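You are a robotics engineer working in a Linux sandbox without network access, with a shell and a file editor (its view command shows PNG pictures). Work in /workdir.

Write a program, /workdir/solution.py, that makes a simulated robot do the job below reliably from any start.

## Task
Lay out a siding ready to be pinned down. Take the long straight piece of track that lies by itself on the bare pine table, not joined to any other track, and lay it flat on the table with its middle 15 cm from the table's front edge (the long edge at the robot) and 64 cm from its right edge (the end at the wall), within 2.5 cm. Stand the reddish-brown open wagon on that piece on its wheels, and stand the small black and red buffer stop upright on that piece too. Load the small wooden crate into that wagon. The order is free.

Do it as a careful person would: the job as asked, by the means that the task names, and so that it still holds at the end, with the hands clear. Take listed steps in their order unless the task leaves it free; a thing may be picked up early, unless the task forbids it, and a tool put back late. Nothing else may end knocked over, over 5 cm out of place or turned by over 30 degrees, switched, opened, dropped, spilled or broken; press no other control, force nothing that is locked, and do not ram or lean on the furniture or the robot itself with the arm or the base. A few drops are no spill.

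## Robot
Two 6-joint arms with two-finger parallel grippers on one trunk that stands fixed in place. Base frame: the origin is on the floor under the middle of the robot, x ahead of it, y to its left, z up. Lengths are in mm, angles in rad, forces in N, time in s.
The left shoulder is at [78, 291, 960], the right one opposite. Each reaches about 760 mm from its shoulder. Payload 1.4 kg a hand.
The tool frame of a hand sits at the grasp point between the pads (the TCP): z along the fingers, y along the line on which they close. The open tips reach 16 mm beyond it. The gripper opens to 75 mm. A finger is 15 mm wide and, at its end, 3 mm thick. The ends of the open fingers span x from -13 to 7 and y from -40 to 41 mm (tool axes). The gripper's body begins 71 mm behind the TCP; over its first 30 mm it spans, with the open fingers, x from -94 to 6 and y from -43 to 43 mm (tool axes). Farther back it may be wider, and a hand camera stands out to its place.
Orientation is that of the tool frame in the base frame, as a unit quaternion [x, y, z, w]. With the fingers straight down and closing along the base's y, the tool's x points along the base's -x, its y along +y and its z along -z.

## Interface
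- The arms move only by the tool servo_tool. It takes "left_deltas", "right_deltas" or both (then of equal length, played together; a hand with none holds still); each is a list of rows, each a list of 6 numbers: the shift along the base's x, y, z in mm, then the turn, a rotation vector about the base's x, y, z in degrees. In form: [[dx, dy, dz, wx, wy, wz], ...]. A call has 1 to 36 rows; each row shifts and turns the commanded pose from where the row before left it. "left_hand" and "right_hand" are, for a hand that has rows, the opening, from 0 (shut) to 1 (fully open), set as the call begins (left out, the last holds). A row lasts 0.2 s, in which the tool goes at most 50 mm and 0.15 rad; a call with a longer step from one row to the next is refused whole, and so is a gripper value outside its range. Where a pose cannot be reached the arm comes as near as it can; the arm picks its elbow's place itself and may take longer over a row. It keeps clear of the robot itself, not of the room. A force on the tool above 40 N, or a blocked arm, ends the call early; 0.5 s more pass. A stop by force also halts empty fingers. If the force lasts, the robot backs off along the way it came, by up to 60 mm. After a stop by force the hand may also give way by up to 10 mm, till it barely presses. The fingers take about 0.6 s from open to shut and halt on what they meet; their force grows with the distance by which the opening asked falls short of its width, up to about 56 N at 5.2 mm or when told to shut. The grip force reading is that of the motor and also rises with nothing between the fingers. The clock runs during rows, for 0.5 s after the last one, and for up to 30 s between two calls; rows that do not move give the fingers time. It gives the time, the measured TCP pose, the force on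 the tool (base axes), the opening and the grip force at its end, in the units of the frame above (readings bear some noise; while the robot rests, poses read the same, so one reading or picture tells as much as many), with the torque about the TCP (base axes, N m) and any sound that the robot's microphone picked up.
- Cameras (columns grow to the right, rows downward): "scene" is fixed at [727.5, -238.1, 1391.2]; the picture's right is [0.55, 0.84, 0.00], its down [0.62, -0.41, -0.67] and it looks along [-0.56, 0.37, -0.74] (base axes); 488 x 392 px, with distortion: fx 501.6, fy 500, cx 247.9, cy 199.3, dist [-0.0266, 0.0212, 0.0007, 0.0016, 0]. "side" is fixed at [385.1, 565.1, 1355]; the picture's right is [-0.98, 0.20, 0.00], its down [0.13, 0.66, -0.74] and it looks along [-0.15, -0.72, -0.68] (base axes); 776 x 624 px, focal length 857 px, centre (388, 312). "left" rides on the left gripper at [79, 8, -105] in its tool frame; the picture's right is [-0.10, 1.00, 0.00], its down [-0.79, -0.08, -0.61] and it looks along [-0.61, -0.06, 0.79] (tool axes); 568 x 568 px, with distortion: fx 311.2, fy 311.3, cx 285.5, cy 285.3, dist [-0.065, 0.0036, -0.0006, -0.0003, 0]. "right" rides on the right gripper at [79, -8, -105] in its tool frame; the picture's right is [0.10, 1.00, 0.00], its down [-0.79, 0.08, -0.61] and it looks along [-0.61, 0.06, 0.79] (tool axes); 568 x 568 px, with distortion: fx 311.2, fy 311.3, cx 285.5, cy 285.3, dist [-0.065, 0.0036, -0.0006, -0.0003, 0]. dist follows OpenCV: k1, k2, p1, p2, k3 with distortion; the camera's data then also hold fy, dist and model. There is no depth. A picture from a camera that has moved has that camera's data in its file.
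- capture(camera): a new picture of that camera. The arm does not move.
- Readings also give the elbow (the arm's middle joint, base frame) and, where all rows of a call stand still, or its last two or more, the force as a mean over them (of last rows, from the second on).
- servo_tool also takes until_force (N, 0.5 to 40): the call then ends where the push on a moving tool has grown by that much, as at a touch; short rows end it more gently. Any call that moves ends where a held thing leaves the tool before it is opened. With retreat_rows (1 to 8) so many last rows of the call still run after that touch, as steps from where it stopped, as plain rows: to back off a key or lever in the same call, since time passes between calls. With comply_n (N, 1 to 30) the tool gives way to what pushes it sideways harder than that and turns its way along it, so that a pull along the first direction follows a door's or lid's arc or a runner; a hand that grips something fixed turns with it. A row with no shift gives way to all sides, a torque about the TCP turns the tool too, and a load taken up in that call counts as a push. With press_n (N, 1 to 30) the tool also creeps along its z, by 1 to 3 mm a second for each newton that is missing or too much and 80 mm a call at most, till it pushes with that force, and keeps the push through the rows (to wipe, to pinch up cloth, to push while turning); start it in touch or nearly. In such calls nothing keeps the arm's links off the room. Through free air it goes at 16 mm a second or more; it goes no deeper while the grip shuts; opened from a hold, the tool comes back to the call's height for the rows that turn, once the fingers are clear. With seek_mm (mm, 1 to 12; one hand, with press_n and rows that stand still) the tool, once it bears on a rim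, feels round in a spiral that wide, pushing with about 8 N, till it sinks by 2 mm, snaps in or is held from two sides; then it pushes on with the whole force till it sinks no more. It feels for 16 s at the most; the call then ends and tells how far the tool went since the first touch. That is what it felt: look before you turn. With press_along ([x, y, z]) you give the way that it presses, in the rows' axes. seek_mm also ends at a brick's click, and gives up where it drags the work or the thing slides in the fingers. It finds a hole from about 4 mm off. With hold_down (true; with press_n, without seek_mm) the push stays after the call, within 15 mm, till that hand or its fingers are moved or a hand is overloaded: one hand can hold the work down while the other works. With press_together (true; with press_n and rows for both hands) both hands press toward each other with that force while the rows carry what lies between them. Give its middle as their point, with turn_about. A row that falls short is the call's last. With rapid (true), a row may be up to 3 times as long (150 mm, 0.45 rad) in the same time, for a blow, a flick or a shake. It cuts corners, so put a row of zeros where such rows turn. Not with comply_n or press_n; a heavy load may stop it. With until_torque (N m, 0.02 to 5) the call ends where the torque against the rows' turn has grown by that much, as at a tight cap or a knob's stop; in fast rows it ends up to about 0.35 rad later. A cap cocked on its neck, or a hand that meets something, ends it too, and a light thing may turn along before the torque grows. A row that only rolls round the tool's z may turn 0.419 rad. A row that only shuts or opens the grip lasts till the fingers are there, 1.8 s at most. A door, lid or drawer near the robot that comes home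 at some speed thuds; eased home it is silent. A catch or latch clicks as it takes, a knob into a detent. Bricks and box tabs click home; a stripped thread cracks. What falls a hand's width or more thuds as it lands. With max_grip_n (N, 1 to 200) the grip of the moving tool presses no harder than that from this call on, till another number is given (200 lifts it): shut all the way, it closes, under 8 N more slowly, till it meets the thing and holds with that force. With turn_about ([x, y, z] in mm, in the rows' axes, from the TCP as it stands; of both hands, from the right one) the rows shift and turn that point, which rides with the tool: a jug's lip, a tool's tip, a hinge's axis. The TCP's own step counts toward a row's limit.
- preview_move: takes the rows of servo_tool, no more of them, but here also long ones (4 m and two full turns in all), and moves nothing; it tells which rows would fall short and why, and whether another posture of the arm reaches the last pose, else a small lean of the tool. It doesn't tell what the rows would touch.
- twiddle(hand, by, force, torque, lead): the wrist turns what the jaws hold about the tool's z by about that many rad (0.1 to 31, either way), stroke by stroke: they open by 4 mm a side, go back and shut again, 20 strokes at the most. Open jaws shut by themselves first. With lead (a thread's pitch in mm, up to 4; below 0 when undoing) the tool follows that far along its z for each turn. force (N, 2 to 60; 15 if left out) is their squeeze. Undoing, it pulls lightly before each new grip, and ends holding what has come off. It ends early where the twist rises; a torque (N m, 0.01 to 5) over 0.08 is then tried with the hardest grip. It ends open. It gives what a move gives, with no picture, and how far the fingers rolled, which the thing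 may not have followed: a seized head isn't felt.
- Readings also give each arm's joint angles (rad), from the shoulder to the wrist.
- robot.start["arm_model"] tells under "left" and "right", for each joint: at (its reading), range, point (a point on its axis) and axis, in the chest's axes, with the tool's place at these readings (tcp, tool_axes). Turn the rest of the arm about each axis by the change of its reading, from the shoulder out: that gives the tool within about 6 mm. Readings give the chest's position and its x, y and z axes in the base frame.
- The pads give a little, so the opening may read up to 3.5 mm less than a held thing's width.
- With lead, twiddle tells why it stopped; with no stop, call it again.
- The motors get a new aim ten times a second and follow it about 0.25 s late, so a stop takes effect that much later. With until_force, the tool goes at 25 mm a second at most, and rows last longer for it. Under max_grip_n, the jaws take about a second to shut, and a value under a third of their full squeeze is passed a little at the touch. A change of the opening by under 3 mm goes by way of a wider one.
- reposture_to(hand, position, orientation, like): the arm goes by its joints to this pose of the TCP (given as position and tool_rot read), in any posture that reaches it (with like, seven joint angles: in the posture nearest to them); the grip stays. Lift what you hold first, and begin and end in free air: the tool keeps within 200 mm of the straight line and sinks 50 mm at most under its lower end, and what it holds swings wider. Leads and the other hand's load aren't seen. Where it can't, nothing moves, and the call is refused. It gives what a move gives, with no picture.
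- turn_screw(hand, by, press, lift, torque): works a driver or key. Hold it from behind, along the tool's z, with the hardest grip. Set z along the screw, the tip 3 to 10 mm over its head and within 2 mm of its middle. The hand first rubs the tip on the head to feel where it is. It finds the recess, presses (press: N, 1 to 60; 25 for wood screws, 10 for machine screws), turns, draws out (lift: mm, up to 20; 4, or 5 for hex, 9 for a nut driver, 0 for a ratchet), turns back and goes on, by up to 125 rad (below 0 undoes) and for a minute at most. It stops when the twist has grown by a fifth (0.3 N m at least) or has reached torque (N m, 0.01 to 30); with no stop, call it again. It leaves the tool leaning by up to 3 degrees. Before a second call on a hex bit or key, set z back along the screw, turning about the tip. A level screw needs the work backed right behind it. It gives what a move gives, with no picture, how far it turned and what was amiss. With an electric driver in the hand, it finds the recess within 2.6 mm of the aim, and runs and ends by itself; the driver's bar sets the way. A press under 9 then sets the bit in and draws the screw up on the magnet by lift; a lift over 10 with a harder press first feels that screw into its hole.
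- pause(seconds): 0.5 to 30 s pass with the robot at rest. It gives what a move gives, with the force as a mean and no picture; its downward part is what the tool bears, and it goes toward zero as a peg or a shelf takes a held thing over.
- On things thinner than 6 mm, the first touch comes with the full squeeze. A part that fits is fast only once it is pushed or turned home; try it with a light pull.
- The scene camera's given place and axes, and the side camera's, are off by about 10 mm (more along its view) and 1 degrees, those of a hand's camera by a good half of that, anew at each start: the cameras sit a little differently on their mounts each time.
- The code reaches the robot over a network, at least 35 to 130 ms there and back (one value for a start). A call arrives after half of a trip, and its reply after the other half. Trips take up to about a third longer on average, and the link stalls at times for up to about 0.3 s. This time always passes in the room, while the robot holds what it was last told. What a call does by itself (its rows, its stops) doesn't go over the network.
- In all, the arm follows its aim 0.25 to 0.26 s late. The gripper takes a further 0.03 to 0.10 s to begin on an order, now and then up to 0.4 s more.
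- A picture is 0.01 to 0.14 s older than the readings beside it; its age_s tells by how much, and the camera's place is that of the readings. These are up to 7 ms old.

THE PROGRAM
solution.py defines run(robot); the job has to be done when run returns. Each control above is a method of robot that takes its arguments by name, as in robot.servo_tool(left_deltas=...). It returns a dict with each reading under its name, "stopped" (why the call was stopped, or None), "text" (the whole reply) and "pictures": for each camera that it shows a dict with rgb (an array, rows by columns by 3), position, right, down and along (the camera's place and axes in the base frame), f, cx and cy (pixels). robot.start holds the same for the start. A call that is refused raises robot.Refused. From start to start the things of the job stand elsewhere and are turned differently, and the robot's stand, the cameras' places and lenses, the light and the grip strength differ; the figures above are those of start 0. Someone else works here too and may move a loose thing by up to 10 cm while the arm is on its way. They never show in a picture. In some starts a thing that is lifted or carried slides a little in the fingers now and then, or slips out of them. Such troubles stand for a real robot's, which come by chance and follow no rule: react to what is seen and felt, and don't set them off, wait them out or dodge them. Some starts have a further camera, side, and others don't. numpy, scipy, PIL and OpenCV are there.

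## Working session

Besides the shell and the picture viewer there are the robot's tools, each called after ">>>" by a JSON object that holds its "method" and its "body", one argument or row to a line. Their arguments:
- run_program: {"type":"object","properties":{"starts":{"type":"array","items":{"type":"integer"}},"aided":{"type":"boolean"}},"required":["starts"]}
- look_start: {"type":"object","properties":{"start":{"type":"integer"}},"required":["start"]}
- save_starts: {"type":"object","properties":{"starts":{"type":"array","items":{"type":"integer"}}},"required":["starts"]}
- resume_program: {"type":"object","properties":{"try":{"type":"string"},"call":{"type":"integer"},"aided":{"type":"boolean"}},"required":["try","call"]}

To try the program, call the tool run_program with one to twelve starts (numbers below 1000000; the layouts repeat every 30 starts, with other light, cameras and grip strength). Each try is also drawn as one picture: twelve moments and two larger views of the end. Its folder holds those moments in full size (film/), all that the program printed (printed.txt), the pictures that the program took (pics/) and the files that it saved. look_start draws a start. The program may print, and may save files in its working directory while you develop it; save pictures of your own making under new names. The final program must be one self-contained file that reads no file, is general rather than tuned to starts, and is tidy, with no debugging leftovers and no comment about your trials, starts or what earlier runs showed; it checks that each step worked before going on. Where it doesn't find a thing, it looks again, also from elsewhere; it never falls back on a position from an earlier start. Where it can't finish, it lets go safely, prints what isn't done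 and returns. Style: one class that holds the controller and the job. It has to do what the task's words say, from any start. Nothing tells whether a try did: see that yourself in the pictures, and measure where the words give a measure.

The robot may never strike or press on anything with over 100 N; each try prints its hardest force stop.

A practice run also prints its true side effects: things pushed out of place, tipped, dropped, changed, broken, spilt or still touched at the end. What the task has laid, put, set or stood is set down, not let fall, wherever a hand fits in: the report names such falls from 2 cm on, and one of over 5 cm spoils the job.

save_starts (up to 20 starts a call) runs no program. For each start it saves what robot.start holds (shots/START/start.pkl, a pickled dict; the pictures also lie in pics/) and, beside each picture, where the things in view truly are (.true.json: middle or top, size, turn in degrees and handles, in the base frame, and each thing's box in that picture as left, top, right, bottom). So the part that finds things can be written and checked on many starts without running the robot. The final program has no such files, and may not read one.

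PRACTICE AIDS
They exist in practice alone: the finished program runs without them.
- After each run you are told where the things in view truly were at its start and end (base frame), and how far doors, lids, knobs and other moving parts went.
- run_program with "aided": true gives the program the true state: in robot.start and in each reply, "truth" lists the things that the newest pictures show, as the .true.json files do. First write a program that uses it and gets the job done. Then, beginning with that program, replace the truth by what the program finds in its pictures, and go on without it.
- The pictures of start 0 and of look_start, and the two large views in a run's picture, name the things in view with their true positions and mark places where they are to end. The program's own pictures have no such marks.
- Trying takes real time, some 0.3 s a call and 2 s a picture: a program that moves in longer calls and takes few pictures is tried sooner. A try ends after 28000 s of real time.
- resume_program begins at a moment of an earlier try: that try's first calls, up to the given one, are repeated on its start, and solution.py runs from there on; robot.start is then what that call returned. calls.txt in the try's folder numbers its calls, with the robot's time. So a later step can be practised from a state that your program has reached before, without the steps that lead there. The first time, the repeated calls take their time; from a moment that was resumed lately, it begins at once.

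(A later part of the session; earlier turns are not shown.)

```bash
cd /workdir && ls && ls dev && cat dev/mk.sh && wc -l dev/sol.py && sed -n 1,420p dev/sol.py
```

```text
__pycache__
dev
m.png
m2.png
m_scene.png
pics
runs
shots
solution.py
start0
summ.py
__pycache__
base.py
cls.py
core0.py
crop.py
dbg.py
e1.py
e2.py
e2c.py
e3.py
e4.py
e5.py
ed.py
fing.py
fr.py
kin.py
lc.py
loc.pkl
loc.py
loc2.py
mk.sh
mont.py
p.py
rl.py
rp.py
sol.py
t1.py
t10.py
t11.py
t12.py
t2.py
t3.py
t4.py
t5.py
t6.py
t7.py
t8.py
t9.py
tv.py
util.py
views.pkl
zoom.py
zoom2.py
#!/bin/sh
cd /workdir/dev
if [ "$1" = clean ]; then cp sol.py ../solution.py; else cat sol.py dbg.py > ../solution.py; fi
python3 -m py_compile ../solution.py
1283 dev/sol.py
"""Lay out a siding: track to its place, wagon and buffer stop on it, crate into the wagon.

Lengths are in mm, angles in degrees. Two frames are used throughout:
  table frame: x along the front edge to the right, y from that edge inward, z up from the top;
  hand frame: origin between the fingertips, x the way the camera looks, y along the closing
  line, z up the fingers.
The arms' readings are some degrees off, so each picture of a hand camera is first fitted to the
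straight lines of the table. That tells where the hand truly is; the things are then measured in
the same picture.
"""
import cv2
import numpy as np
from scipy.spatial.transform import Rotation

GOAL_FROM_FRONT, GOAL_FROM_RIGHT = 150.0, 640.0
TABLE_HEIGHT, TOP_THICKNESS, BOARD_HEIGHT = 750.0, 30.0, 10.0
RAIL_HEIGHT, HALF_GAUGE, BED_HEIGHT = 5.2, 8.75, 17.0
TRACK_END = 167.0
BED_SIZE = np.array([32.0, 13.0])
FULL_GAP, HOVER, HIGH_EYE = 75.0, 55.0, 220.0
PARKING = dict(left=(230, 430, 950, 20, 6), right=(230, -430, 950, -20, 6))
READING_ERROR = np.array([6.0, 6.0, 4.0, 3.0, 3.0, 3.0])
READING_DRIFT = np.array([4.0, 4.0, 3.0, 0.6, 0.6, 0.5])
JOINTS, LEAST_ELBOW = [0, 1, 3, 4, 5, 6], 26.0
JOINT_PLAY = np.array([0.1, 0.5, 0.3, 0.25, 0.25, 0.22])
HAND_IN_TOOL = np.array([[-1.0, 0, 0, -1], [0, 1, 0, 0], [0, 0, -1, 16], [0, 0, 0, 1]])
FINGER_TIP = np.array([[-5.7, -0.2, 0.2], [-6.1, 2.3, 0.2], [5.5, -0.15, -0.2], [5.5, 1.6, 0],
                       [-6, 7, 25.9], [-6.2, 0, 26.3], [26.2, 0.35, 22.3]])
FINGER_ROOT = np.array([[-6, 7, 26], [-6, 0, 26], [26, 0, 22], [-6.5, 25, 63], [-6.5, 25, 78],
                        [-6.5, 0, 78], [65, 0, 56]])
HAND_HULL = np.array([[x, k * y, z] for x, y, z in ((-8, 30, 0), (26, 30, 0), (-8, 50, 65), (86, 50, 65),
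                                                    (-113, 0, 101)) for k in (-1, 1)])
SHOULDER_PLATE = np.array([184.0, 872.0])
EDGE_CONTRAST = dict(red=0.08, grey=0.07, tan=0.07, dark=0.06, solid=0.06, seam=0.04, rail=0.03,
                     blue=0.05, unyellow=0.035)
ON_TABLE = np.array([1.0, 1, 0, 0, 0, 1])


class Trouble(Exception):
    """A step did not work."""


class Record:
    """Named values."""

    def __init__(self, **values):
        self.__dict__.update(values)


# ---------------------------------------------------------------- geometry

def turn(axis, degrees):
    """The 4x4 rotation about coordinate axis 0, 1 or 2."""
    i, j = (axis + 1) % 3, (axis + 2) % 3
    matrix = np.eye(4)
    matrix[i, i] = matrix[j, j] = np.cos(np.radians(degrees))
    matrix[j, i] = np.sin(np.radians(degrees))
    matrix[i, j] = -matrix[j, i]
    return matrix


def shift(x=0.0, y=0.0, z=0.0):
    matrix = np.eye(4)
    matrix[:3, 3] = x, y, z
    return matrix


def frame(pose):
    """The 4x4 frame of a pose (x, y, z, roll, pitch, yaw)."""
    return shift(*pose[:3]) @ turn(1, pose[4]) @ turn(0, pose[3]) @ turn(2, pose[5])


def pose_of(matrix):
    yaw, roll, pitch = Rotation.from_matrix(matrix[:3, :3]).as_euler("zxy", degrees=True)
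    return np.r_[matrix[:3, 3], roll, pitch, yaw]


def hand_frame(x, y, z, heading=0.0, lean=0.0):
    """A hand with its tips at x, y, z that looks along the heading and leans back from it."""
    return shift(x, y, z) @ turn(2, heading) @ turn(1, -lean)


def carry(matrix, points):
    return points @ np.swapaxes(matrix[..., :3, :3], -1, -2) + matrix[..., None, :3, 3]


def difference(a, b):
    """The shift and the rotation vector that lead from frames b to frames a."""
    spin = Rotation.from_matrix(a[..., :3, :3] @ np.swapaxes(b[..., :3, :3], -1, -2))
    return np.concatenate([a[..., :3, 3] - b[..., :3, 3], spin.as_rotvec(degrees=True)], -1)


def displaced(frames, by):
    """Frames shifted, and turned about their own origins, by such a difference."""
    frames = frames.copy()
    frames[..., :3, 3] += by[:3]
    frames[..., :3, :3] = cv2.Rodrigues(np.radians(by[3:]))[0] @ frames[..., :3, :3]
    return frames


def box(x0, x1, y0, y1, z0, z1):
    return np.array([[x, y, z] for x in (x0, x1) for y in (y0, y1) for z in (z0, z1)], float)


def wrap(angle, period=360.0):
    return (angle + period / 2) % period - period / 2


def ramp(value, zero, one):
    return np.clip((value - zero) / (one - zero), 0, 1)


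def finger(points, gap, side):
    return (points + [0, gap / 2, 0]) * [1, side, 1]


def adjust(blocks, residuals, scale):
    """Robust Gauss-Newton in place. A block is (values, their prior means, their prior spreads)."""
    free = [(values, i, np.broadcast_to(mean, values.shape)[i], spread[i])
            for values, mean, spread in blocks for i in np.flatnonzero(spread)]
    for _ in range(3):
        error, slopes = residuals(), []
        for values, i, _, spread in free:
            values[i] += 1e-3 * spread
            slopes.append((residuals() - error) / 1e-3)
            values[i] -= 1e-3 * spread
        slopes = np.array(slopes)
        weighted = slopes * 0.25 / (1 + (error / scale) ** 2)
        pull = [(values[i] - mean) / spread for values, i, mean, spread in free]
        steps = np.linalg.solve(weighted @ slopes.T + np.eye(len(free)), weighted @ error + pull)
        for (values, i, _, spread), step in zip(free, steps):
            values[i] -= step * spread


# ---------------------------------------------------------------- kinematics

def make_arm(start, name):
    model, chest = start["arm_model"][name], np.array(start["chest position"], float)
    axes = np.array(model["axis"])[JOINTS]
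    axes /= np.linalg.norm(axes, axis=1)[:, None]
    points = np.array(model["point"])[JOINTS] + chest
    twists = np.zeros((6, 4, 4))
    twists[:, :3, :3] = np.cross(np.eye(3), axes[:, None])
    twists[:, :3, 3] = np.cross(points, axes)
    tool = shift(*(model["tcp"] + chest))
    tool[:3, :3] = Rotation.from_matrix(np.array(model["tool_axes"]).T).as_matrix()
    picture = start["pictures"][name]
    camera = shift(*picture["position"])
    camera[:3, :3] = Rotation.from_matrix(
        np.array([picture[axis] for axis in ("right", "down", "along")]).T).as_matrix()
    limits = np.degrees(model["range"])[JOINTS] + [7, -7]
    limits[2, 0] = LEAST_ELBOW
    return Record(name=name, axes=axes, points=points, twists=twists, rest=tool @ HAND_IN_TOOL,
                  home=np.degrees(model["at"])[JOINTS], limits=limits,
                  mount=np.linalg.inv(read_hand(start, name)) @ camera, mount_error=np.zeros(6),
                  offset=np.zeros(6), slack=np.zeros(6), side=np.zeros(6), looked_from=None,
                  joints=None, reading=None, gap=FULL_GAP, load=None, parked=False, failed=[])


def read_hand(reply, name):
    tool = shift(*reply[name + "_position"])
    tool[:3, :3] = Rotation.from_quat(reply[name + "_tool_rot"]).as_matrix()
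    return tool @ HAND_IN_TOOL


def forward(arm, joints):
    """The hand's frames (base frame) for rows of joint angles, and the frames of the links."""
    angle = np.radians(joints - arm.home)[..., None, None]
    steps = np.eye(4) + np.sin(angle) * arm.twists + (1 - np.cos(angle)) * (arm.twists @ arm.twists)
    for i in range(1, 6):
        steps[..., i, :, :] = steps[..., i - 1, :, :] @ steps[..., i, :, :]
    return steps[..., 5, :, :] @ arm.rest, steps


def inverse(arm, goals, seed, rounds=25, beyond=0):
    """Joint angles for a stack of hand frames (base frame), and by how much they miss them.

    The joints keep clear of their ends; where that hinders, the hand leans to keep its place.
    """
    low, high = (arm.limits + [-beyond, beyond]).T
    joints = np.clip(np.broadcast_to(seed, (len(goals), 6)), low, high)
    for _ in range(rounds):
        hands, links = forward(arm, joints)
        axes = np.einsum("njab,jb->nja", links[..., :3, :3], arm.axes)
        points = np.einsum("njab,jb->nja", links[..., :3, :3], arm.points) + links[..., :3, 3]
        weight = 3.5 * np.eye(3) - 3.0 * axes[:, 1, :, None] * axes[:, 1, None, :]
        error = difference(goals, hands)
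        error[:, 3:] = (weight @ error[:, 3:, None])[..., 0]
        slopes = np.dstack([np.radians(np.cross(axes, hands[:, None, :3, 3] - points)), axes @ weight])
        normal, pull = slopes @ slopes.transpose(0, 2, 1) + 0.02 * np.eye(6), slopes @ error[..., None]
        for _ in range(3):
            step = np.linalg.solve(normal, pull)[..., 0]
            allowed = np.clip(joints + step, low, high) - joints
            excess = np.abs(allowed - step)
            stiff = 1e6 * (excess >= np.maximum(excess.max(1, keepdims=True), 0.01))
            if not stiff.any():
                break
            normal, pull = normal + stiff[..., None] * np.eye(6), pull + (stiff * allowed)[..., None]
        joints = joints + allowed / np.maximum(1, np.abs(allowed).max(1) / 20)[:, None]
    return joints, np.linalg.norm(error, axis=1)


# ---------------------------------------------------------------- pictures

def project(view, points):
    """Pixels of points given in the camera's frame."""
    depth = np.maximum(points[..., 2], 1.0)
    x, y = points[..., 0] / depth, points[..., 1] / depth
    r2 = np.minimum(x * x + y * y, 3.0)
    k1, k2, p1, p2, k3 = view.dist
    gain, near = 1 + r2 * (k1 + r2 * (k2 + r2 * k3)), r2 < 3
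    return np.stack([x * gain + near * (2 * p1 * x * y + p2 * (r2 + 2 * x * x)),
                     y * gain + near * (2 * p2 * x * y + p1 * (r2 + 2 * y * y))],
                    -1) * view.focal + view.centre


def sample(image, pixels, outside=0.0):
    """The image at a two-dimensional array of pixels."""
    return cv2.remap(image, np.clip(pixels, -1e4, 1e4).astype(np.float32), None, cv2.INTER_LINEAR,
                     borderMode=cv2.BORDER_CONSTANT, borderValue=outside)


def fill(image, points, value=1):
    hull = cv2.convexHull(np.rint(np.clip(points, -5e3, 5e3) * 16).astype(np.int32))
    cv2.fillConvexPoly(image, hull, value, shift=4)


def grow(mask, radius):
    return cv2.dilate(mask, cv2.getStructuringElement(cv2.MORPH_ELLIPSE, (2 * radius + 1,) * 2))


def colour_maps(rgb):
    """Maps to find edges in and maps of colour classes, all relative to the pine in the picture."""
    smooth = cv2.GaussianBlur(rgb.astype(np.float32), (0, 0), 0.7) + 5
    red, grey = np.log(smooth[..., 0] / smooth[..., 1]), np.log(smooth[..., 2] / smooth[..., 1])
    pine = (grey < min(-0.55, np.percentile(grey, 5) + 0.4)) & (red > 0.05) & (smooth[..., 0] > 45)
    if pine.sum() < 500:
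        raise Trouble("the table is not in the picture")
    red, grey = red - np.median(red[pine]), grey - np.median(grey[pine])
    light = smooth / np.median(smooth[..., 0][pine])
    tan, level, blue = grey + 2.5 * red, light[..., 0], light[..., 2].copy()
    edges = dict(red=red, grey=grey, tan=tan, dark=-level, seam=-np.log(smooth[..., 1]),
                 rail=blue, blue=blue, unyellow=blue - light[..., 1],
                 solid=cv2.morphologyEx(-level, cv2.MORPH_CLOSE, np.ones((9, 9))))
    glare = np.clip(cv2.morphologyEx(cv2.blur(tan, (9, 9)), cv2.MORPH_OPEN, np.ones((71, 71))), -0.1, 0.2)
    stripes = 1 - level / cv2.morphologyEx(level, cv2.MORPH_CLOSE, np.ones((13, 13)))
    bare = ramp(np.maximum(tan, grey) - glare, 0.32, 0.12)
    classes = dict(red=ramp(tan, 0.9, 1.3) * ramp(red, 0.1, 0.25),
                   dark=ramp(grey, 0.3, 0.55) * ramp(level, 0.6, 0.4) * ramp(red, 0.2, 0.05),
                   tan=ramp(tan - glare, 0.1, 0.28) * ramp(tan, 0.75, 0.55) * ramp(red, -0.2, -0.1)
                   * ramp(level, 0.12, 0.2),
                   pine=bare, sleepers=np.maximum(1 - bare, ramp(stripes, 0.1, 0.3)))
    return edges, classes


def probe(view, to_camera, a, b, kind, radius, hidden):
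    """Look for the edge a-b up to radius pixels beside its expected place.

    A step has its high side on the right of a-b, seen from the camera. Gives the points of a-b
    that were found, their pixels and the normals there, or None.
    """
    points = a + np.linspace(0, 1, 400)[:, None] * (b - a)
    seen = carry(to_camera, points)
    pixels = project(view, seen)
    inside = (seen[:, 2] > 20) & (pixels > 4).all(1) & (pixels < view.size - 5).all(1)
    points, pixels = points[inside], pixels[inside]
    if len(points) < 3:
        return None
    along = np.gradient(pixels, axis=0)
    pace = np.linalg.norm(along, axis=1) + 1e-9
    length = np.cumsum(pace)
    if length[-1] < 2.5:
        return None
    inset = min(2, length[-1] / 3)
    stations = np.linspace(inset, length[-1] - inset, max(3, int(length[-1] / 3)))
    chosen = np.searchsorted(length, stations)
    points, pixels, along = points[chosen], pixels[chosen], (along / pace[:, None])[chosen]
    normal = along[:, ::-1] * [1, -1]
    offsets = np.arange(-radius - 3, radius + 3.01, 0.5)
    grid = pixels[:, None] + normal[:, None] * offsets[:, None]
    profile = sum(sample(view.edges[kind], grid + along[:, None] * k, np.nan) for k in (-1, 0, 1)) / 3
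    if kind in ("seam", "rail"):
        response = profile[:, 6:-6] - (profile[:, :-12] + profile[:, 12:]) / 2
        strength = profile[:, 6:-6] - np.maximum(profile[:, :-12], profile[:, 12:])
    else:
        response = strength = profile[:, 4:-8] - profile[:, 8:-4]
    offsets, rows = offsets[6:-6], np.arange(len(points))
    blind = np.isnan(response) | (sample(hidden, grid[:, 6:-6]) > 0)
    response, strength = np.where(blind, 0, response), np.where(blind, 0, strength)
    middle = np.zeros(len(rows))
    if radius > 3:
        ends, share = np.arange(0, len(offsets), 2), np.linspace(0, 1, len(rows))
        paths = np.rint(ends[:, None, None] * (1 - share) + ends[:, None] * share).astype(int)
        paths = paths.reshape(-1, len(rows))
        votes = cv2.blur(ramp(strength, 0, 3 * EDGE_CONTRAST[kind]).astype(np.float32), (3, 1))
        far = (offsets[paths[:, 0]] ** 2 + offsets[paths[:, -1]] ** 2) / radius ** 2
        middle = offsets[paths[(votes[rows, paths].sum(1) * (1 - 0.1 * far)).argmax()]]
    away = np.abs(offsets - middle[:, None]) / 3
    peak = np.clip((response * np.exp(-away ** 2 / 2) * (away <= 1)).argmax(1), 1, len(offsets) - 2)
    for _ in range(2):
        uphill = np.argmax([response[rows, peak + k] for k in (-1, 0, 1)], axis=0) - 1
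        peak = np.clip(peak + uphill, 1, len(offsets) - 2)
    before, top, after = (response[rows, peak + k] for k in (-1, 0, 1))
    good = ((strength[rows, peak] > EDGE_CONTRAST[kind]) & (top >= np.maximum(before, after))
            & ~blind[rows, peak - 1] & ~blind[rows, peak + 1])
    if good.sum() < max(2, 0.35 * (~blind[rows, peak]).sum()):
        return None
    found = offsets[peak] + 0.25 * (after - before) / np.maximum(2 * top - before - after, 1e-6)
    return points[good], (pixels + normal * found[:, None])[good], normal[good]


def outline(view, to_camera, corners):
    """The edges of a convex part that bound it in the picture, as pairs of corner numbers."""
    pixels = project(view, carry(to_camera, corners))
    hull = cv2.convexHull(pixels.astype(np.float32), returnPoints=False)[:, 0]
    return list(zip(hull, np.roll(hull, -1)))


# ---------------------------------------------------------------- the things

def make_body(name, lines=(), parts=(), **more):
    """Lines are (from, to, kind of edge); parts are (corners of a convex piece, its colour)."""
    lines = [(np.array(a, float), np.array(b, float), kind) for a, b, kind in lines]
    return Record(name=name, lines=lines, parts=parts, pose=np.zeros(6), held=False, known=False,
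                  placed=False, **more)


def make_things():
    """Each has its origin under its middle. A grip is (x, tip height, heading, width, cost)."""
    rails = [((-160, y, RAIL_HEIGHT), (160, y, RAIL_HEIGHT), "rail") for y in (-HALF_GAUGE, HALF_GAUGE)]
    ends = [((k * TRACK_END, k * 13, 1), (k * TRACK_END, -k * 13, 1), "solid") for k in (-1, 1)]
    track = make_body(
        "track", rails + ends, [(box(-TRACK_END, TRACK_END, -15, 15, 0, 2), "sleepers")], size=(172.5, 15, RAIL_HEIGHT),
        period=180, force=30,
        grips=[(x, 0, heading, 30, abs(x) / 8) for x in (-25, 0, 25) for heading in (0, 180)])
    wagon = make_body(
        "wagon", (), [(box(-34.7, 34.7, -15.4, 15.4, 14.4, 27.1), "red")], size=(41, 16.5, 28),
        period=180, force=15,
        grips=[(x, 12, heading, 33, abs(x) / 5) for x in (-14, 0, 14) for heading in (0, 180)])
    stand = np.r_[box(-12.6, 13.9, -11.9, 11.9, 0, 3), [[-10.7, -10, 16], [-10.7, 10, 16]]]
    stop = make_body(
        "buffer stop", (), [(stand, "dark"), (box(-14, -10.7, -14.7, 14.7, 12.3, 16.4), "red")],
        size=(14, 15, 17), period=360, force=12,
        grips=[(-12.4, 8.5, heading, 30, 0) for heading in (0, 180)])
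    crate = make_body(
        "crate", (), [(box(-8.8, 8.8, -8.8, 8.8, 0, 16.3), "tan")], size=(9, 9, 16), period=90, force=12,
        grips=[(0, 9.5, heading, 18, 0) for heading in (0, 90, 180, 270)])
    return track, wagon, stop, crate


def footprint(thing):
    """Points all over the underside of a thing, in its own frame."""
    xs, ys = (np.linspace(-half, half, 2 + int(half / 4)) for half in thing.size[:2])
    return np.array([[x, y, 0] for x in xs for y in ys])


def finger_points(gap):
    """Points over the lower parts of the fingers, and the corners of camera and gripper."""
    points = [[x, y, z] for z, front, thick in ((0, 6, 2.5), (10, 15, 4.2), (22, 26, 6.5), (38, 45, 13))
              for x in np.linspace(-6, front, 2 + front // 10) for y in (0, thick * (x < 7))]
    return np.concatenate([finger(np.array(points), gap, side) for side in (-1, 1)]
                          + [box(-105, 93, -40, 40, 87, 87)])


def distance(points, thing, hollow=False):
    """How far points are from the box of a thing, below zero inside; the wagon may be hollow."""
    local = carry(np.linalg.inv(frame(thing.pose)), points)
    beyond = np.concatenate([np.abs(local[..., :2]), local[..., 2:]], -1) - thing.size
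    apart = np.linalg.norm(np.maximum(beyond, 0), axis=-1) + np.minimum(beyond.max(-1), 0)
    if hollow and thing.name == "wagon":
        to_wall = (BED_SIZE - np.abs(local[..., :2])).min(-1)
        apart = np.maximum(apart, np.minimum(to_wall, local[..., 2] - BED_HEIGHT))
    return apart


def relative(thing, other):
    """The pose of a thing in the frame of another."""
    return pose_of(np.linalg.inv(frame(other.pose)) @ frame(thing.pose))


class Siding:
    """The controller and the job."""

    def __init__(self, robot):
        self.robot = robot
        self.arms = self.left, self.right = [make_arm(robot.start, side) for side in ("left", "right")]
        self.things = self.track, self.wagon, self.stop, self.crate = make_things()
        self.table, self.goal, self.done = np.array([0.0, 0.0]), None, False
        self.front = make_body("front edge", [((-500, 0, 0), (900, 0, 0), "unyellow")])
        self.seam = make_body("plank seam", [((-500, 0, 0), (900, 0, 0), "seam")])
        self.board = make_body("board edge", [((-8, 0, 0), (-900, 0, 0), "blue")])
        self.board_end = make_body("board end", [((0, 300, 0), (0, 8, 0), "blue")])
        self.right_edge = make_body("right edge", [((0, 10, 0), (0, 400, 0), "unyellow")])
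        self.marks = [self.front, self.seam, self.board, self.board_end, self.right_edge]
        self.read(robot.start)

    # ------------------------------------------------------------ where the hands are

    def read(self, reply):
        for arm in self.arms:
            rough = np.degrees(reply[arm.name + "_joint angles"])[JOINTS]
            arm.reading = read_hand(reply, arm.name)
            arm.joints = inverse(arm, arm.reading[None], rough, 3, 20)[0][0]
            arm.gap = reply[arm.name + "_finger_gap"]

    def table_frame(self):
        """The table in the base frame, from its turn and the distance of its front edge."""
        return turn(2, self.table[0]) @ shift(0, self.table[1], TABLE_HEIGHT)

    def hand(self, arm, view=None):
        """The hand's true frame on the table, now or when a picture was taken."""
        state = view or arm
        return np.linalg.inv(self.table_frame()) @ displaced(state.reading, arm.offset + state.slack)

    def as_read(self, arm, hands):
        """What the readings would be for true frames of the hand."""
        return displaced(self.table_frame() @ hands, -arm.offset - arm.slack)

    def aim_view(self, view):
        view.from_hand = np.linalg.inv(view.arm.mount) @ frame(view.arm.mount_error)
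```

```bash
cd /workdir && sed -n 420,860p dev/sol.py
```

```text
        view.from_hand = np.linalg.inv(view.arm.mount) @ frame(view.arm.mount_error)
        view.from_table = view.from_hand @ np.linalg.inv(self.hand(view.arm, view))
        view.eye = np.linalg.inv(view.from_table)[:3, 3]

    @staticmethod
    def to_camera(view, body):
        return (view.from_hand if body.held else view.from_table) @ frame(body.pose)

    # ------------------------------------------------------------ fitting pictures

    def take(self, arm, picture=None):
        picture = picture or self.robot.capture(camera=arm.name)["pictures"][arm.name]
        edges, classes = colour_maps(picture["rgb"])
        view = Record(arm=arm, reading=arm.reading, slack=arm.slack.copy(), gap=arm.gap, edges=edges,
                      classes=classes, size=np.array(picture["rgb"].shape[1::-1]), seen=[],
                      focal=np.array([picture["f"], picture.get("fy", picture["f"])]),
                      centre=np.array([picture["cx"], picture["cy"]]),
                      dist=picture.get("dist", [0.0] * 5))
        self.mask_hand(view)
        return view

    def mask_hand(self, view):
        """Mark what the gripper and its load hide."""
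        self.aim_view(view)
        mask = np.zeros(view.size[::-1], np.uint8)
        rim = project(view, carry(view.from_hand, np.array([[-8, -70, 78], [-8, 70, 78]])))
        fill(mask, np.r_[rim, rim + [0, 1000]])
        for side in (-1, 1):
            for piece in (FINGER_TIP, FINGER_ROOT):
                fill(mask, project(view, carry(view.from_hand, finger(piece, view.gap, side))))
        view.gripper = grow(mask, 4)
        if view.arm.load:
            self.paint(view, mask, view.arm.load, 3)
        view.hidden = grow(mask, 4)

    def paint(self, view, mask, thing, margin):
        """Fill in the box of a thing, cut into slices since the lens bends long edges."""
        length, width, height = np.add(thing.size, margin)
        cuts = np.linspace(-length, length, 2 + int(length / 30))
        for x0, x1 in zip(cuts, cuts[1:]):
            corners = carry(self.to_camera(view, thing), box(x0, x1, -width, width, 0, height))
            if corners[:, 2].min() > 10:
                fill(mask, project(view, corners))

    def measure(self, view, bodies, radius):
        """The edges of these bodies in a picture, as (view, body, points, pixels, normals)."""
        self.aim_view(view)
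        result = []
        for body in bodies:
            to_camera, edges = self.to_camera(view, body), list(body.lines)
            if body is self.front and view.eye[1] < 0:
                down = [0, 0, TOP_THICKNESS]
                edges = [(a - down, b - down, kind) for a, b, kind in edges if radius > 7]
            if body is self.track and view.eye[2] < HIGH_EYE:
                edges = edges[:2]
            if not body.lines:
                edges = [(corners[i], corners[j], kind) for corners, kind in body.parts
                         for i, j in outline(view, to_camera, corners)]
            hidden = np.zeros_like(view.hidden)
            if not body.held:
                hidden |= view.hidden
                for thing in self.things:
                    above = thing.size[2] + thing.pose[2] > body.pose[2] + 6
                    covers = body in self.marks or (body is self.track and above)
                    if thing.known and not thing.held and covers:
                        self.paint(view, hidden, thing, 4)
            found = [probe(view, to_camera, a, b, kind, radius,
                           view.gripper if body.held and body in self.things and kind != "red" else hidden)
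                     for a, b, kind in edges]
            found = [edge for edge in found if edge and len(edge[0]) > 10 * (body in self.marks)]
            if found:
                result.append((view, body, *map(np.concatenate, zip(*found))))
        return result

    def fit(self, work, blocks, radii, edges=()):
        """Adjust the blocks till the bodies lie on their edges. Work is a list of (view, bodies).

        The edges are sought anew within each radius; edges that are given are fitted first.
        """
        def residuals():
            for view, _ in work:
                self.aim_view(view)
            return np.concatenate([np.zeros(0)] + [
                ((project(view, carry(self.to_camera(view, body), points)) - pixels) * normals).sum(1)
                for view, body, points, pixels, normals in edges])

        if edges:
            adjust(blocks, residuals, 100)
        for radius in radii:
            edges = [edge for view, bodies in work for edge in self.measure(view, bodies, radius)]
            adjust(blocks, residuals, max(0.5, radius / 5))
        errors = np.split(np.abs(residuals()), np.cumsum([len(edge[2]) for edge in edges]))
        return [(edge[1], int((error < 1).sum())) for edge, error in zip(edges, errors)]

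    def calibrate(self, arm, views):
        """Find how the camera sits on its mount from the fingertips in its pictures."""
        view, tips = views[0], []
        for side in (-1, 1):
            corners = finger(FINGER_TIP, view.gap, side)
            lines = [(corners[i], corners[j], "dark")
                     for i, j in outline(view, view.from_hand, corners) if min(i, j) < 4]
            tips.append(make_body("finger", lines))
            tips[-1].held = True
        a, b = (np.array([line[k] for tip in tips for line in tip.lines]) for k in (0, 1))
        points = np.concatenate([a + share * (b - a) for share in np.linspace(0.05, 0.95, 8)])
        along = np.tile(project(view, carry(view.from_hand, b))
                        - project(view, carry(view.from_hand, a)), (8, 1))
        normal = along[:, ::-1] * [2, -2] / np.linalg.norm(along, axis=1)[:, None]
        shifts = np.mgrid[-13:14, -13:14, -13:14].reshape(3, -1).T
        pixels = project(view, carry(view.from_hand, points + shifts[:, None]))
        dark = sum(np.clip(each.edges["dark"], -0.6, 0) for each in views) / len(views)
        contrast = np.clip(sample(dark, pixels - normal) - sample(dark, pixels + normal), -0.1, 0.25)
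        best = shifts[(contrast.mean(1) - 2e-5 * (shifts ** 2).sum(1)).argmax()]
        arm.mount_error[:] = np.r_[best, 0, 0, 0]
        self.fit([(each, tips) for each in views],
                 [(arm.mount_error, 0, np.array([4, 4, 4, 0.5, 0.5, 0.5]))], (3, 2, 2))
        for each in views:
            self.mask_hand(each)

    # ------------------------------------------------------------ finding things

    def top_view(self, view, image, xs, ys, z=0.0):
        """A map of a picture on a level grid of the table, and where the camera sees that grid."""
        points = np.dstack([*np.meshgrid(xs, ys), np.full((len(ys), len(xs)), z)])
        pixels = project(view, carry(view.from_table, points))
        return sample(image, pixels), sample(view.hidden, pixels, 1) == 0

    def evidence(self, view, thing, xs, ys):
        """For each part of a thing, how much the table looks like it there (-1 to 1, 0 unseen)."""
        def square(width):
            return np.ones((int(width / 2 / (xs[1] - xs[0])) * 2 + 1,) * 2)

        maps = []
        for _, kind in thing.parts:
            image, valid = self.top_view(view, view.classes[kind], xs, ys)
            grid = np.dstack([*np.meshgrid(xs, ys), np.zeros(image.shape)])
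            if kind == "sleepers":
                image = np.minimum(1.3 * cv2.blur(image, (5, 1)), 1)
            if kind in ("tan", "sleepers"):
                valid &= self.bare(grid, 3)
            if kind == "tan" and self.track.known and not self.track.held:
                unstriped = cv2.morphologyEx(image, cv2.MORPH_OPEN, square(7))
                image = np.where(distance(grid, self.track) < 3, unstriped, image)
            if thing is self.wagon:
                pine = self.top_view(view, view.classes["pine"], xs, ys)[0]
                image = np.maximum(image, cv2.morphologyEx(image, cv2.MORPH_CLOSE, square(31)) - pine)
            maps.append(((2 * image - 1) * valid).astype(np.float32))
        return maps, valid

    def bare(self, points, margin):
        """Whether points are over the bare table, at least margin from its edge and the board."""
        x, y = points[..., 0], points[..., 1]
        return (y > margin) & ((y < self.board.pose[1] - margin) | (x > self.board.pose[0] + margin))

    def match(self, view, thing, pose, reach, turns):
        """The best place of a thing within reach of a pose, how sure it is and how much shows."""
        grain = 2.0 if thing is self.track else 1.0
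        eye, shapes = view.eye, []
        for angle in turns:
            parts = [carry(frame(pose + [0, 0, 0, 0, 0, angle]), part) for part, _ in thing.parts]
            shapes.append([eye[:2] + (p[:, :2] - eye[:2]) * eye[2] / (eye[2] - p[:, 2:]) for p in parts])
        corners = np.concatenate([part for shape in shapes for part in shape])
        low, room = corners.min(0) - 6 * grain, int(reach / grain)
        size = np.ceil((corners.max(0) - low) / grain).astype(int) + 7
        xs, ys = (low[i] + grain * np.arange(-room, size[i] + room) for i in (0, 1))
        maps, valid = self.evidence(view, thing, xs, ys)
        away = (np.mgrid[-room:room + 1, -room:room + 1] ** 2).sum(0) * grain / max(room, 1) / reach
        best = None
        for angle, shape in zip(turns, shapes):
            labels = np.zeros(size[::-1], np.uint8)
            for number, part in enumerate(shape):
                fill(labels, (part - low) / grain, number + 1)
            masks = [labels == number + 1 for number in range(len(shape))]
            ring = (grow(labels, 4) > 0) & (labels == 0)
            score = sum(cv2.matchTemplate(
                image, (mask / max(mask.sum(), 1) - 0.5 * ring / ring.sum()).astype(np.float32),
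                cv2.TM_CCORR) for image, mask in zip(maps, masks)) - 0.02 * away - 1e-5 * abs(angle)
            if best is None or score.max() > best[0]:
                best = score.max(), angle, np.unravel_index(score.argmax(), score.shape), masks, ring
        _, angle, (row, column), masks, ring = best
        window = np.s_[row:row + size[1], column:column + size[0]]
        valid = valid[window]
        shown = min((mask & valid).sum() / max(mask.sum(), 1) for mask in masks)
        inside = min(image[window][mask].sum() / max((mask & valid).sum(), 1)
                     for image, mask in zip(maps, masks))
        around = max(image[window][ring].sum() / max((ring & valid).sum(), 1) for image in maps)
        step = np.array([column - room, row - room]) * grain * (1 - (pose[2] + thing.size[2] / 2) / eye[2])
        return Record(pose=pose + [*step, 0, 0, 0, angle], sure=(inside - around) / 2, shown=shown)

    def hunt(self, view, thing):
        """The best match of a thing anywhere on the bare table within the arms' reach."""
        xs, ys = np.arange(-200, self.board.pose[0] + 200, 3.0), np.arange(0, self.board.pose[1] + 30, 3.0)
        maps, _ = self.evidence(view, thing, xs, ys)
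        width = {"track": 9, "wagon": 9}.get(thing.name, 5)
        score = cv2.blur(maps[0], (width, width)) - 0.5 * cv2.blur(maps[0], (3 * width, 3 * width))
        if thing is self.stop:
            score = np.minimum(score + 0.5, cv2.dilate(maps[1], np.ones((11, 11)))) - 0.5
        if thing is self.track:
            score = cv2.blur(score, (61, 7))
        hits = []
        for _ in range(4):
            row, column = np.unravel_index(score.argmax(), score.shape)
            if score[row, column] < -0.1:
                break
            cv2.circle(score, (int(column), int(row)), 12, -1.0, -1)
            spot = np.array([xs[column], ys[row]])
            spot += (view.eye[:2] - spot) * thing.size[2] / 2 / view.eye[2]
            pose = np.r_[spot, 0, 0, 0, 0]
            if thing is self.track:
                hit = self.match(view, thing, pose, 130, np.arange(-45, 46, 3))
            else:
                hit = self.match(view, thing, pose, 20, np.arange(0, thing.period, 15))
            hits.append(self.follow(view, thing, hit.pose))
            if hits[-1].sure > 0.7:
                break
        hits = [hit for hit in hits if hit.shown > 0.55 and self.bare(hit.pose, 5)]
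        return max(hits, key=lambda hit: hit.sure, default=None)

    def follow(self, view, thing, pose):
        """The match of a thing near a pose, at the height of what bears it there."""
        pose = pose.copy()
        if thing is self.track:
            hit = self.match(view, thing, pose, 24, np.arange(-3, 3.1, 0.75))
            axes = frame(pose)[:2, :2]
            along, across = (hit.pose - pose)[:2] @ axes
            doubt = 10 if view.eye[2] > HIGH_EYE and hit.shown > 0.9 else 20
            if thing.known and abs(along) < doubt and abs(across) < 8:
                hit.pose[:2] -= along * axes[:, 0]
            return hit
        on_track = self.track.known and not self.track.held and distance(pose[None, :3], self.track)[0] < 1
        pose[2] = RAIL_HEIGHT * on_track
        return self.match(view, thing, pose, 14, np.arange(-12, 13, 6 if thing is self.crate else 3))

    def loaded(self, thing):
        return thing is self.crate and thing.known and not thing.held and thing.pose[2] > BED_HEIGHT - 1

    def wood_in_wagon(self, view):
        """Whether the crate shows through the wagon's open top; None if that is not in view."""
        grid = np.dstack([*np.mgrid[-30:31, -11:12], np.full((61, 23), self.wagon.size[2])])
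        pixels = project(view, carry(self.to_camera(view, self.wagon), grid))
        shown = sample(view.hidden, pixels, 1) == 0
        wood = cv2.blur(sample(view.classes["tan"], pixels) * shown, (11, 11), borderType=cv2.BORDER_CONSTANT)
        return True if wood.max() > 0.7 else False if shown.mean() > 0.9 and wood.max() < 0.3 else None

    def spot(self, view, thing):
        """Look for a thing in a picture, first where it was. Tells whether it was seen."""
        if thing is self.crate and (self.loaded(thing) or not thing.known):
            wood = self.wood_in_wagon(view) if self.wagon in view.seen else None
            if wood:
                thing.pose[:], thing.known = self.wagon.pose + [0, 0, BED_HEIGHT, 0, 0, 0], True
            if wood is not False and thing.known:
                return bool(wood)
            thing.known = False
        near = self.follow(view, thing, thing.pose) if thing.known else None
        hit = near if near and near.sure > 0.45 and near.shown > 0.3 else None
        if not hit or hit.sure < 0.6:
            far = self.hunt(view, thing)
            if far and far.sure > (hit.sure + 0.15 if hit else 0.6 if thing.known else 0.5):
                hit = far
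        if hit:
            thing.pose[:], thing.known = hit.pose, True
        elif near and near.shown > 0.75 and near.sure < 0.3:
            thing.known = False
        return bool(hit)

    def spot_all(self, view):
        for thing in self.things:
            if not thing.held and self.spot(view, thing):
                view.seen.append(thing)

    def look(self, arm):
        """Take a picture; update where the hand, its load and all things in view are."""
        view, reckoned = self.take(arm), self.hand(arm)[0, 3]
        same = 0 if arm.looked_from is None else np.exp(-np.abs(arm.joints - arm.looked_from).max() / 20)
        blocks = [(view.slack, same * arm.slack, READING_DRIFT * (1 - 0.75 * same)),
                  (arm.offset, arm.offset.copy(), READING_DRIFT * 0.4 * (1 - same))]
        marks = [mark for mark in self.marks if mark.known]
        if arm.load and arm.load is not self.crate:
            slide = (arm.load.pose, arm.load.grasped, np.array([4, 0.7, 3, 1, 5, 1.0]))
            self.fit([(view, [arm.load])], [slide], (14, 6, 3, 3))
            self.mask_hand(view)
        self.fit([(view, marks)], blocks, (36 - 20 * same, 10, 4))
        before = {thing: thing.pose.copy() for thing in self.things if thing.known}
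        self.spot_all(view)
        sharp = [thing for thing in view.seen if not self.loaded(thing)]
        blocks += [(thing.pose, thing.pose.copy(), np.array([0.3, 3, 0, 0, 0, 1] if thing is self.track
                                                            else [6, 3, 0, 0, 0, 6])) for thing in sharp]
        view.support = self.fit([(view, marks + sharp)], blocks, (5, 3, 3))
        for thing in sharp:
            faint = dict(view.support).get(thing, 0) < (30 if thing is self.track else 5)
            if faint and thing in before and np.abs(thing.pose - before[thing])[:2].max() < 10:
                thing.pose[:] = before[thing]
        arm.slack, arm.looked_from = view.slack.copy(), arm.joints
        if arm.load is self.track:  # lengthwise, the readings tell a short move better than a low view
            arm.slack[:3] += (reckoned - self.hand(arm)[0, 3]) * self.table_frame()[:3, 0]
        return view

    # ------------------------------------------------------------ finding the table

    def front_edge_in(self, view):
        """The line behind which the pine begins, as (strength, turn, distance) in the base frame."""
        self.table[:] = 0
        self.aim_view(view)
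        xs, ys = np.arange(0, 900, 4.0), np.arange(-600, 600, 4.0)
        pine, valid = self.top_view(view, view.classes["pine"], xs, ys)
        pine = cv2.GaussianBlur(pine, (0, 0), 1.5)
        valid = grow((~valid).astype(np.uint8), 5) == 0
        points = np.dstack(np.meshgrid(xs, ys))[valid]
        slope = np.dstack(np.gradient(pine)[::-1])[valid]
        lines = []
        for angle in np.arange(-170, -9, 1.0):
            normal = turn(2, angle)[:2, 1]
            bins = ((points @ normal + 1200) / 4).astype(int)
            rise = np.convolve(np.bincount(bins, slope @ normal, 600), [1, 2, 1], "same")
            score = rise - 0.03 * np.cumsum(np.bincount(bins, pine[valid] > 0.8, 600))
            lines.append((score.max(), angle, score.argmax() * 4 - 1198))
        return max(lines)

    def strongest(self, views, kind, axis, xs, ys, sign=1, z=0.0):
        """Where along one table axis the pictures show the clearest straight edge across it."""
        votes = 0
        for view in views:
            image, valid = self.top_view(view, view.edges[kind], xs, ys, z)
            valid = grow((~valid).astype(np.uint8), 4) == 0
            before, after = np.roll(image, 3, 1 - axis), np.roll(image, -3, 1 - axis)
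            step = image - np.maximum(before, after) if kind == "seam" else sign * (after - before)
            votes = votes + (ramp(step, EDGE_CONTRAST[kind], 4 * EDGE_CONTRAST[kind]) * valid).sum(axis)
        votes = np.convolve(votes[4:-4], np.hanning(9) / 4, "same")
        return (xs, ys)[axis][4 + votes.argmax()], votes.max()

    def fit_table(self, views, radii, things=(), edges=()):
        """Fit the table's lines and the errors of the readings to all these pictures at once."""
        marks = [mark for mark in self.marks if mark.known]
        blocks = [(self.table, self.table.copy(), np.array([3.0, 30.0]))]
        blocks += [(arm.offset, 0, READING_ERROR) for arm in self.arms]
        blocks += [(view.slack, 0, 0.7 * READING_DRIFT) for view in views]
        for mark in marks[1:]:
            across = 0 if mark in (self.board_end, self.right_edge) else 1
            blocks.append((mark.pose, mark.pose.copy(), 30 * np.eye(6)[across]))
        blocks += [(thing.pose, thing.pose.copy(), 8 * ON_TABLE) for thing in things]
        support = self.fit([(view, marks + [thing for thing in things if thing.known])
                            for view in views], blocks, radii, edges)
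        if self.board_end.known:
            self.board.pose[0], self.board_end.pose[1] = self.board_end.pose[0], self.board.pose[1]
        return {mark.name: sum(count for body, count in support if body is mark) for mark in marks}

    def chart(self, views):
        """Find the lines of the table one after the other; each sharpens the search for the next."""
        for body in (*self.marks, *self.things):
            body.known = body is self.front
        lines, edges = [self.front_edge_in(view) for view in views], []
        for view, (strength, *line) in zip(views, lines):
            self.table[:] = line
            if strength > 0.2 * max(lines)[0] and abs(line[0] - max(lines)[1]) < 20:
                edges += self.measure(view, [self.front], 15)
        self.table[:] = max(lines)[1:]
        self.fit_table(views, (20, 8), edges=edges)
        near = np.arange(-100, 400, 2.0)
        y, _ = self.strongest(views, "grey", 1, near, np.arange(190, 420, 3.0), 1, BOARD_HEIGHT)
        self.board.pose[:3], self.board.known = (400, y, BOARD_HEIGHT), True
        self.fit_table(views, (35, 12, 5))
        y, votes = self.strongest(views, "seam", 1, near, np.arange(115, self.board.pose[1] - 25, 1.0))
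        self.seam.pose[1], self.seam.known = y, votes > 25
        self.fit_table(views, (15, 5, 3))
        behind = np.arange(10, 150, 2.0) + self.board.pose[1]
        x, votes = self.strongest(views, "grey", 0, np.arange(200, 700, 3.0), behind, -1, BOARD_HEIGHT)
        self.board_end.pose[:3], self.board_end.known = (x, self.board.pose[1], BOARD_HEIGHT), votes > 15
        x, votes = self.strongest(views, "grey", 0, np.arange(700, 1300, 4.0), np.arange(10, 400, 3.0))
        self.right_edge.pose[0], self.right_edge.known = x, votes > 15
        self.fit_table(views, (12, 4))
        for view in views:
            view.seen = []
            self.spot_all(view)
        support = self.fit_table(views, (12, 8, 4, 3), self.things)
        return min(support.get(mark.name, 0) for mark in (self.front, self.board, self.right_edge)) > 25

    def survey(self):
        """Look the table over with both hands, chart it and find the things."""
        if not self.table.any():
            first = [self.take(arm, self.robot.start["pictures"][arm.name]) for arm in self.arms]
            self.table[:] = max(self.front_edge_in(view) for view in first)[1:]
        for rise in (0, -35, 15):
            views = self.views_from(
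                (self.left, 110, 130, 160 + rise, rise / 3, 5), (self.left, 240, 90, 160 + rise, 10, 12),
                (self.right, 470, 90, 160 + rise, rise / 3, 18), (self.right, 290, 110, 160 + rise, 25, 8))
            for arm in self.arms:
                arm.offset[:] = 0
                self.calibrate(arm, [view for view in views if view.arm is arm])
            if self.chart(views):
                x = self.right_edge.pose[0] - GOAL_FROM_RIGHT
                views += self.views_from(
                    (self.right, x + 150, 90, 160, 0, 16), (self.right, x + 110, 140, 150, -8, 19),
                    (self.right, x + 30, 130, 160, 8, 20), (self.right, x - 130, 120, 160, 0, 3),
                    (self.left, x - 20, 120, 165, 0, 22), (self.left, x - 140, 110, 160, 0, 3))
                if self.chart(views):
                    self.goal = np.array([self.right_edge.pose[0] - GOAL_FROM_RIGHT, GOAL_FROM_FRONT])
                    return
        raise Trouble("the edges of the table were not found")

    def views_from(self, *posts):
        views = []
        for arm, *post in posts:
            self.travel(arm, hand_frame(*post))
            views.append(self.take(arm))
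        return views

    def look_over(self, wanted):
        """Look from above, from one place after another, till all the wanted things were seen."""
        wanted, points = list(wanted), [(-130, 0, 5), (40, 0, 8), (-270, 0, 0), (90, 70, 5), (-90, 70, 0),
                                        (170, 0, 20), (0, -40, 5), (-200, 40, 0)]
        for x, heading, lean in points:
            hand = hand_frame(self.goal[0] + x, 130, 160, heading, lean)
            costs = [inverse(arm, (self.table_frame() @ hand)[None], arm.home)[1][0] + 2 * arm.parked
                     for arm in self.arms]
            if min(costs) < 9:
                arm = self.arms[int(np.argmin(costs))]
                self.travel(arm, hand)
                view = self.look(arm)
                wanted = [thing for thing in wanted if thing not in view.seen]
            if not wanted:
                return
        raise Trouble("not seen anywhere: " + ", ".join(thing.name for thing in wanted))

    # ------------------------------------------------------------ moving

    def servo(self, arm, rows, **options):
        for first in range(0, len(rows), 36):
            reply = self.robot.servo_tool(**{arm.name + "_deltas": rows[first:first + 36].tolist()}, **options)
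            self.read(reply)
            if arm.load and arm.gap < arm.load.grips[0][3] - 6:
                self.let_go(arm).known = False
                raise Trouble("the load has slipped out of the fingers")
            if reply["stopped"]:
                arm.side[:] = 0
                raise Trouble(f"the {arm.name} arm was stopped: {reply['stopped']}")

    def open_to(self, arm, gap, **options):
        self.servo(arm, np.zeros((2, 6)), **{arm.name + "_hand": float(min(gap / FULL_GAP, 1))}, **options)

    def route(self, arm, joints, goal, pace):
        """Joint readings, a row's time apart, that lead the hand straight to a goal."""
```

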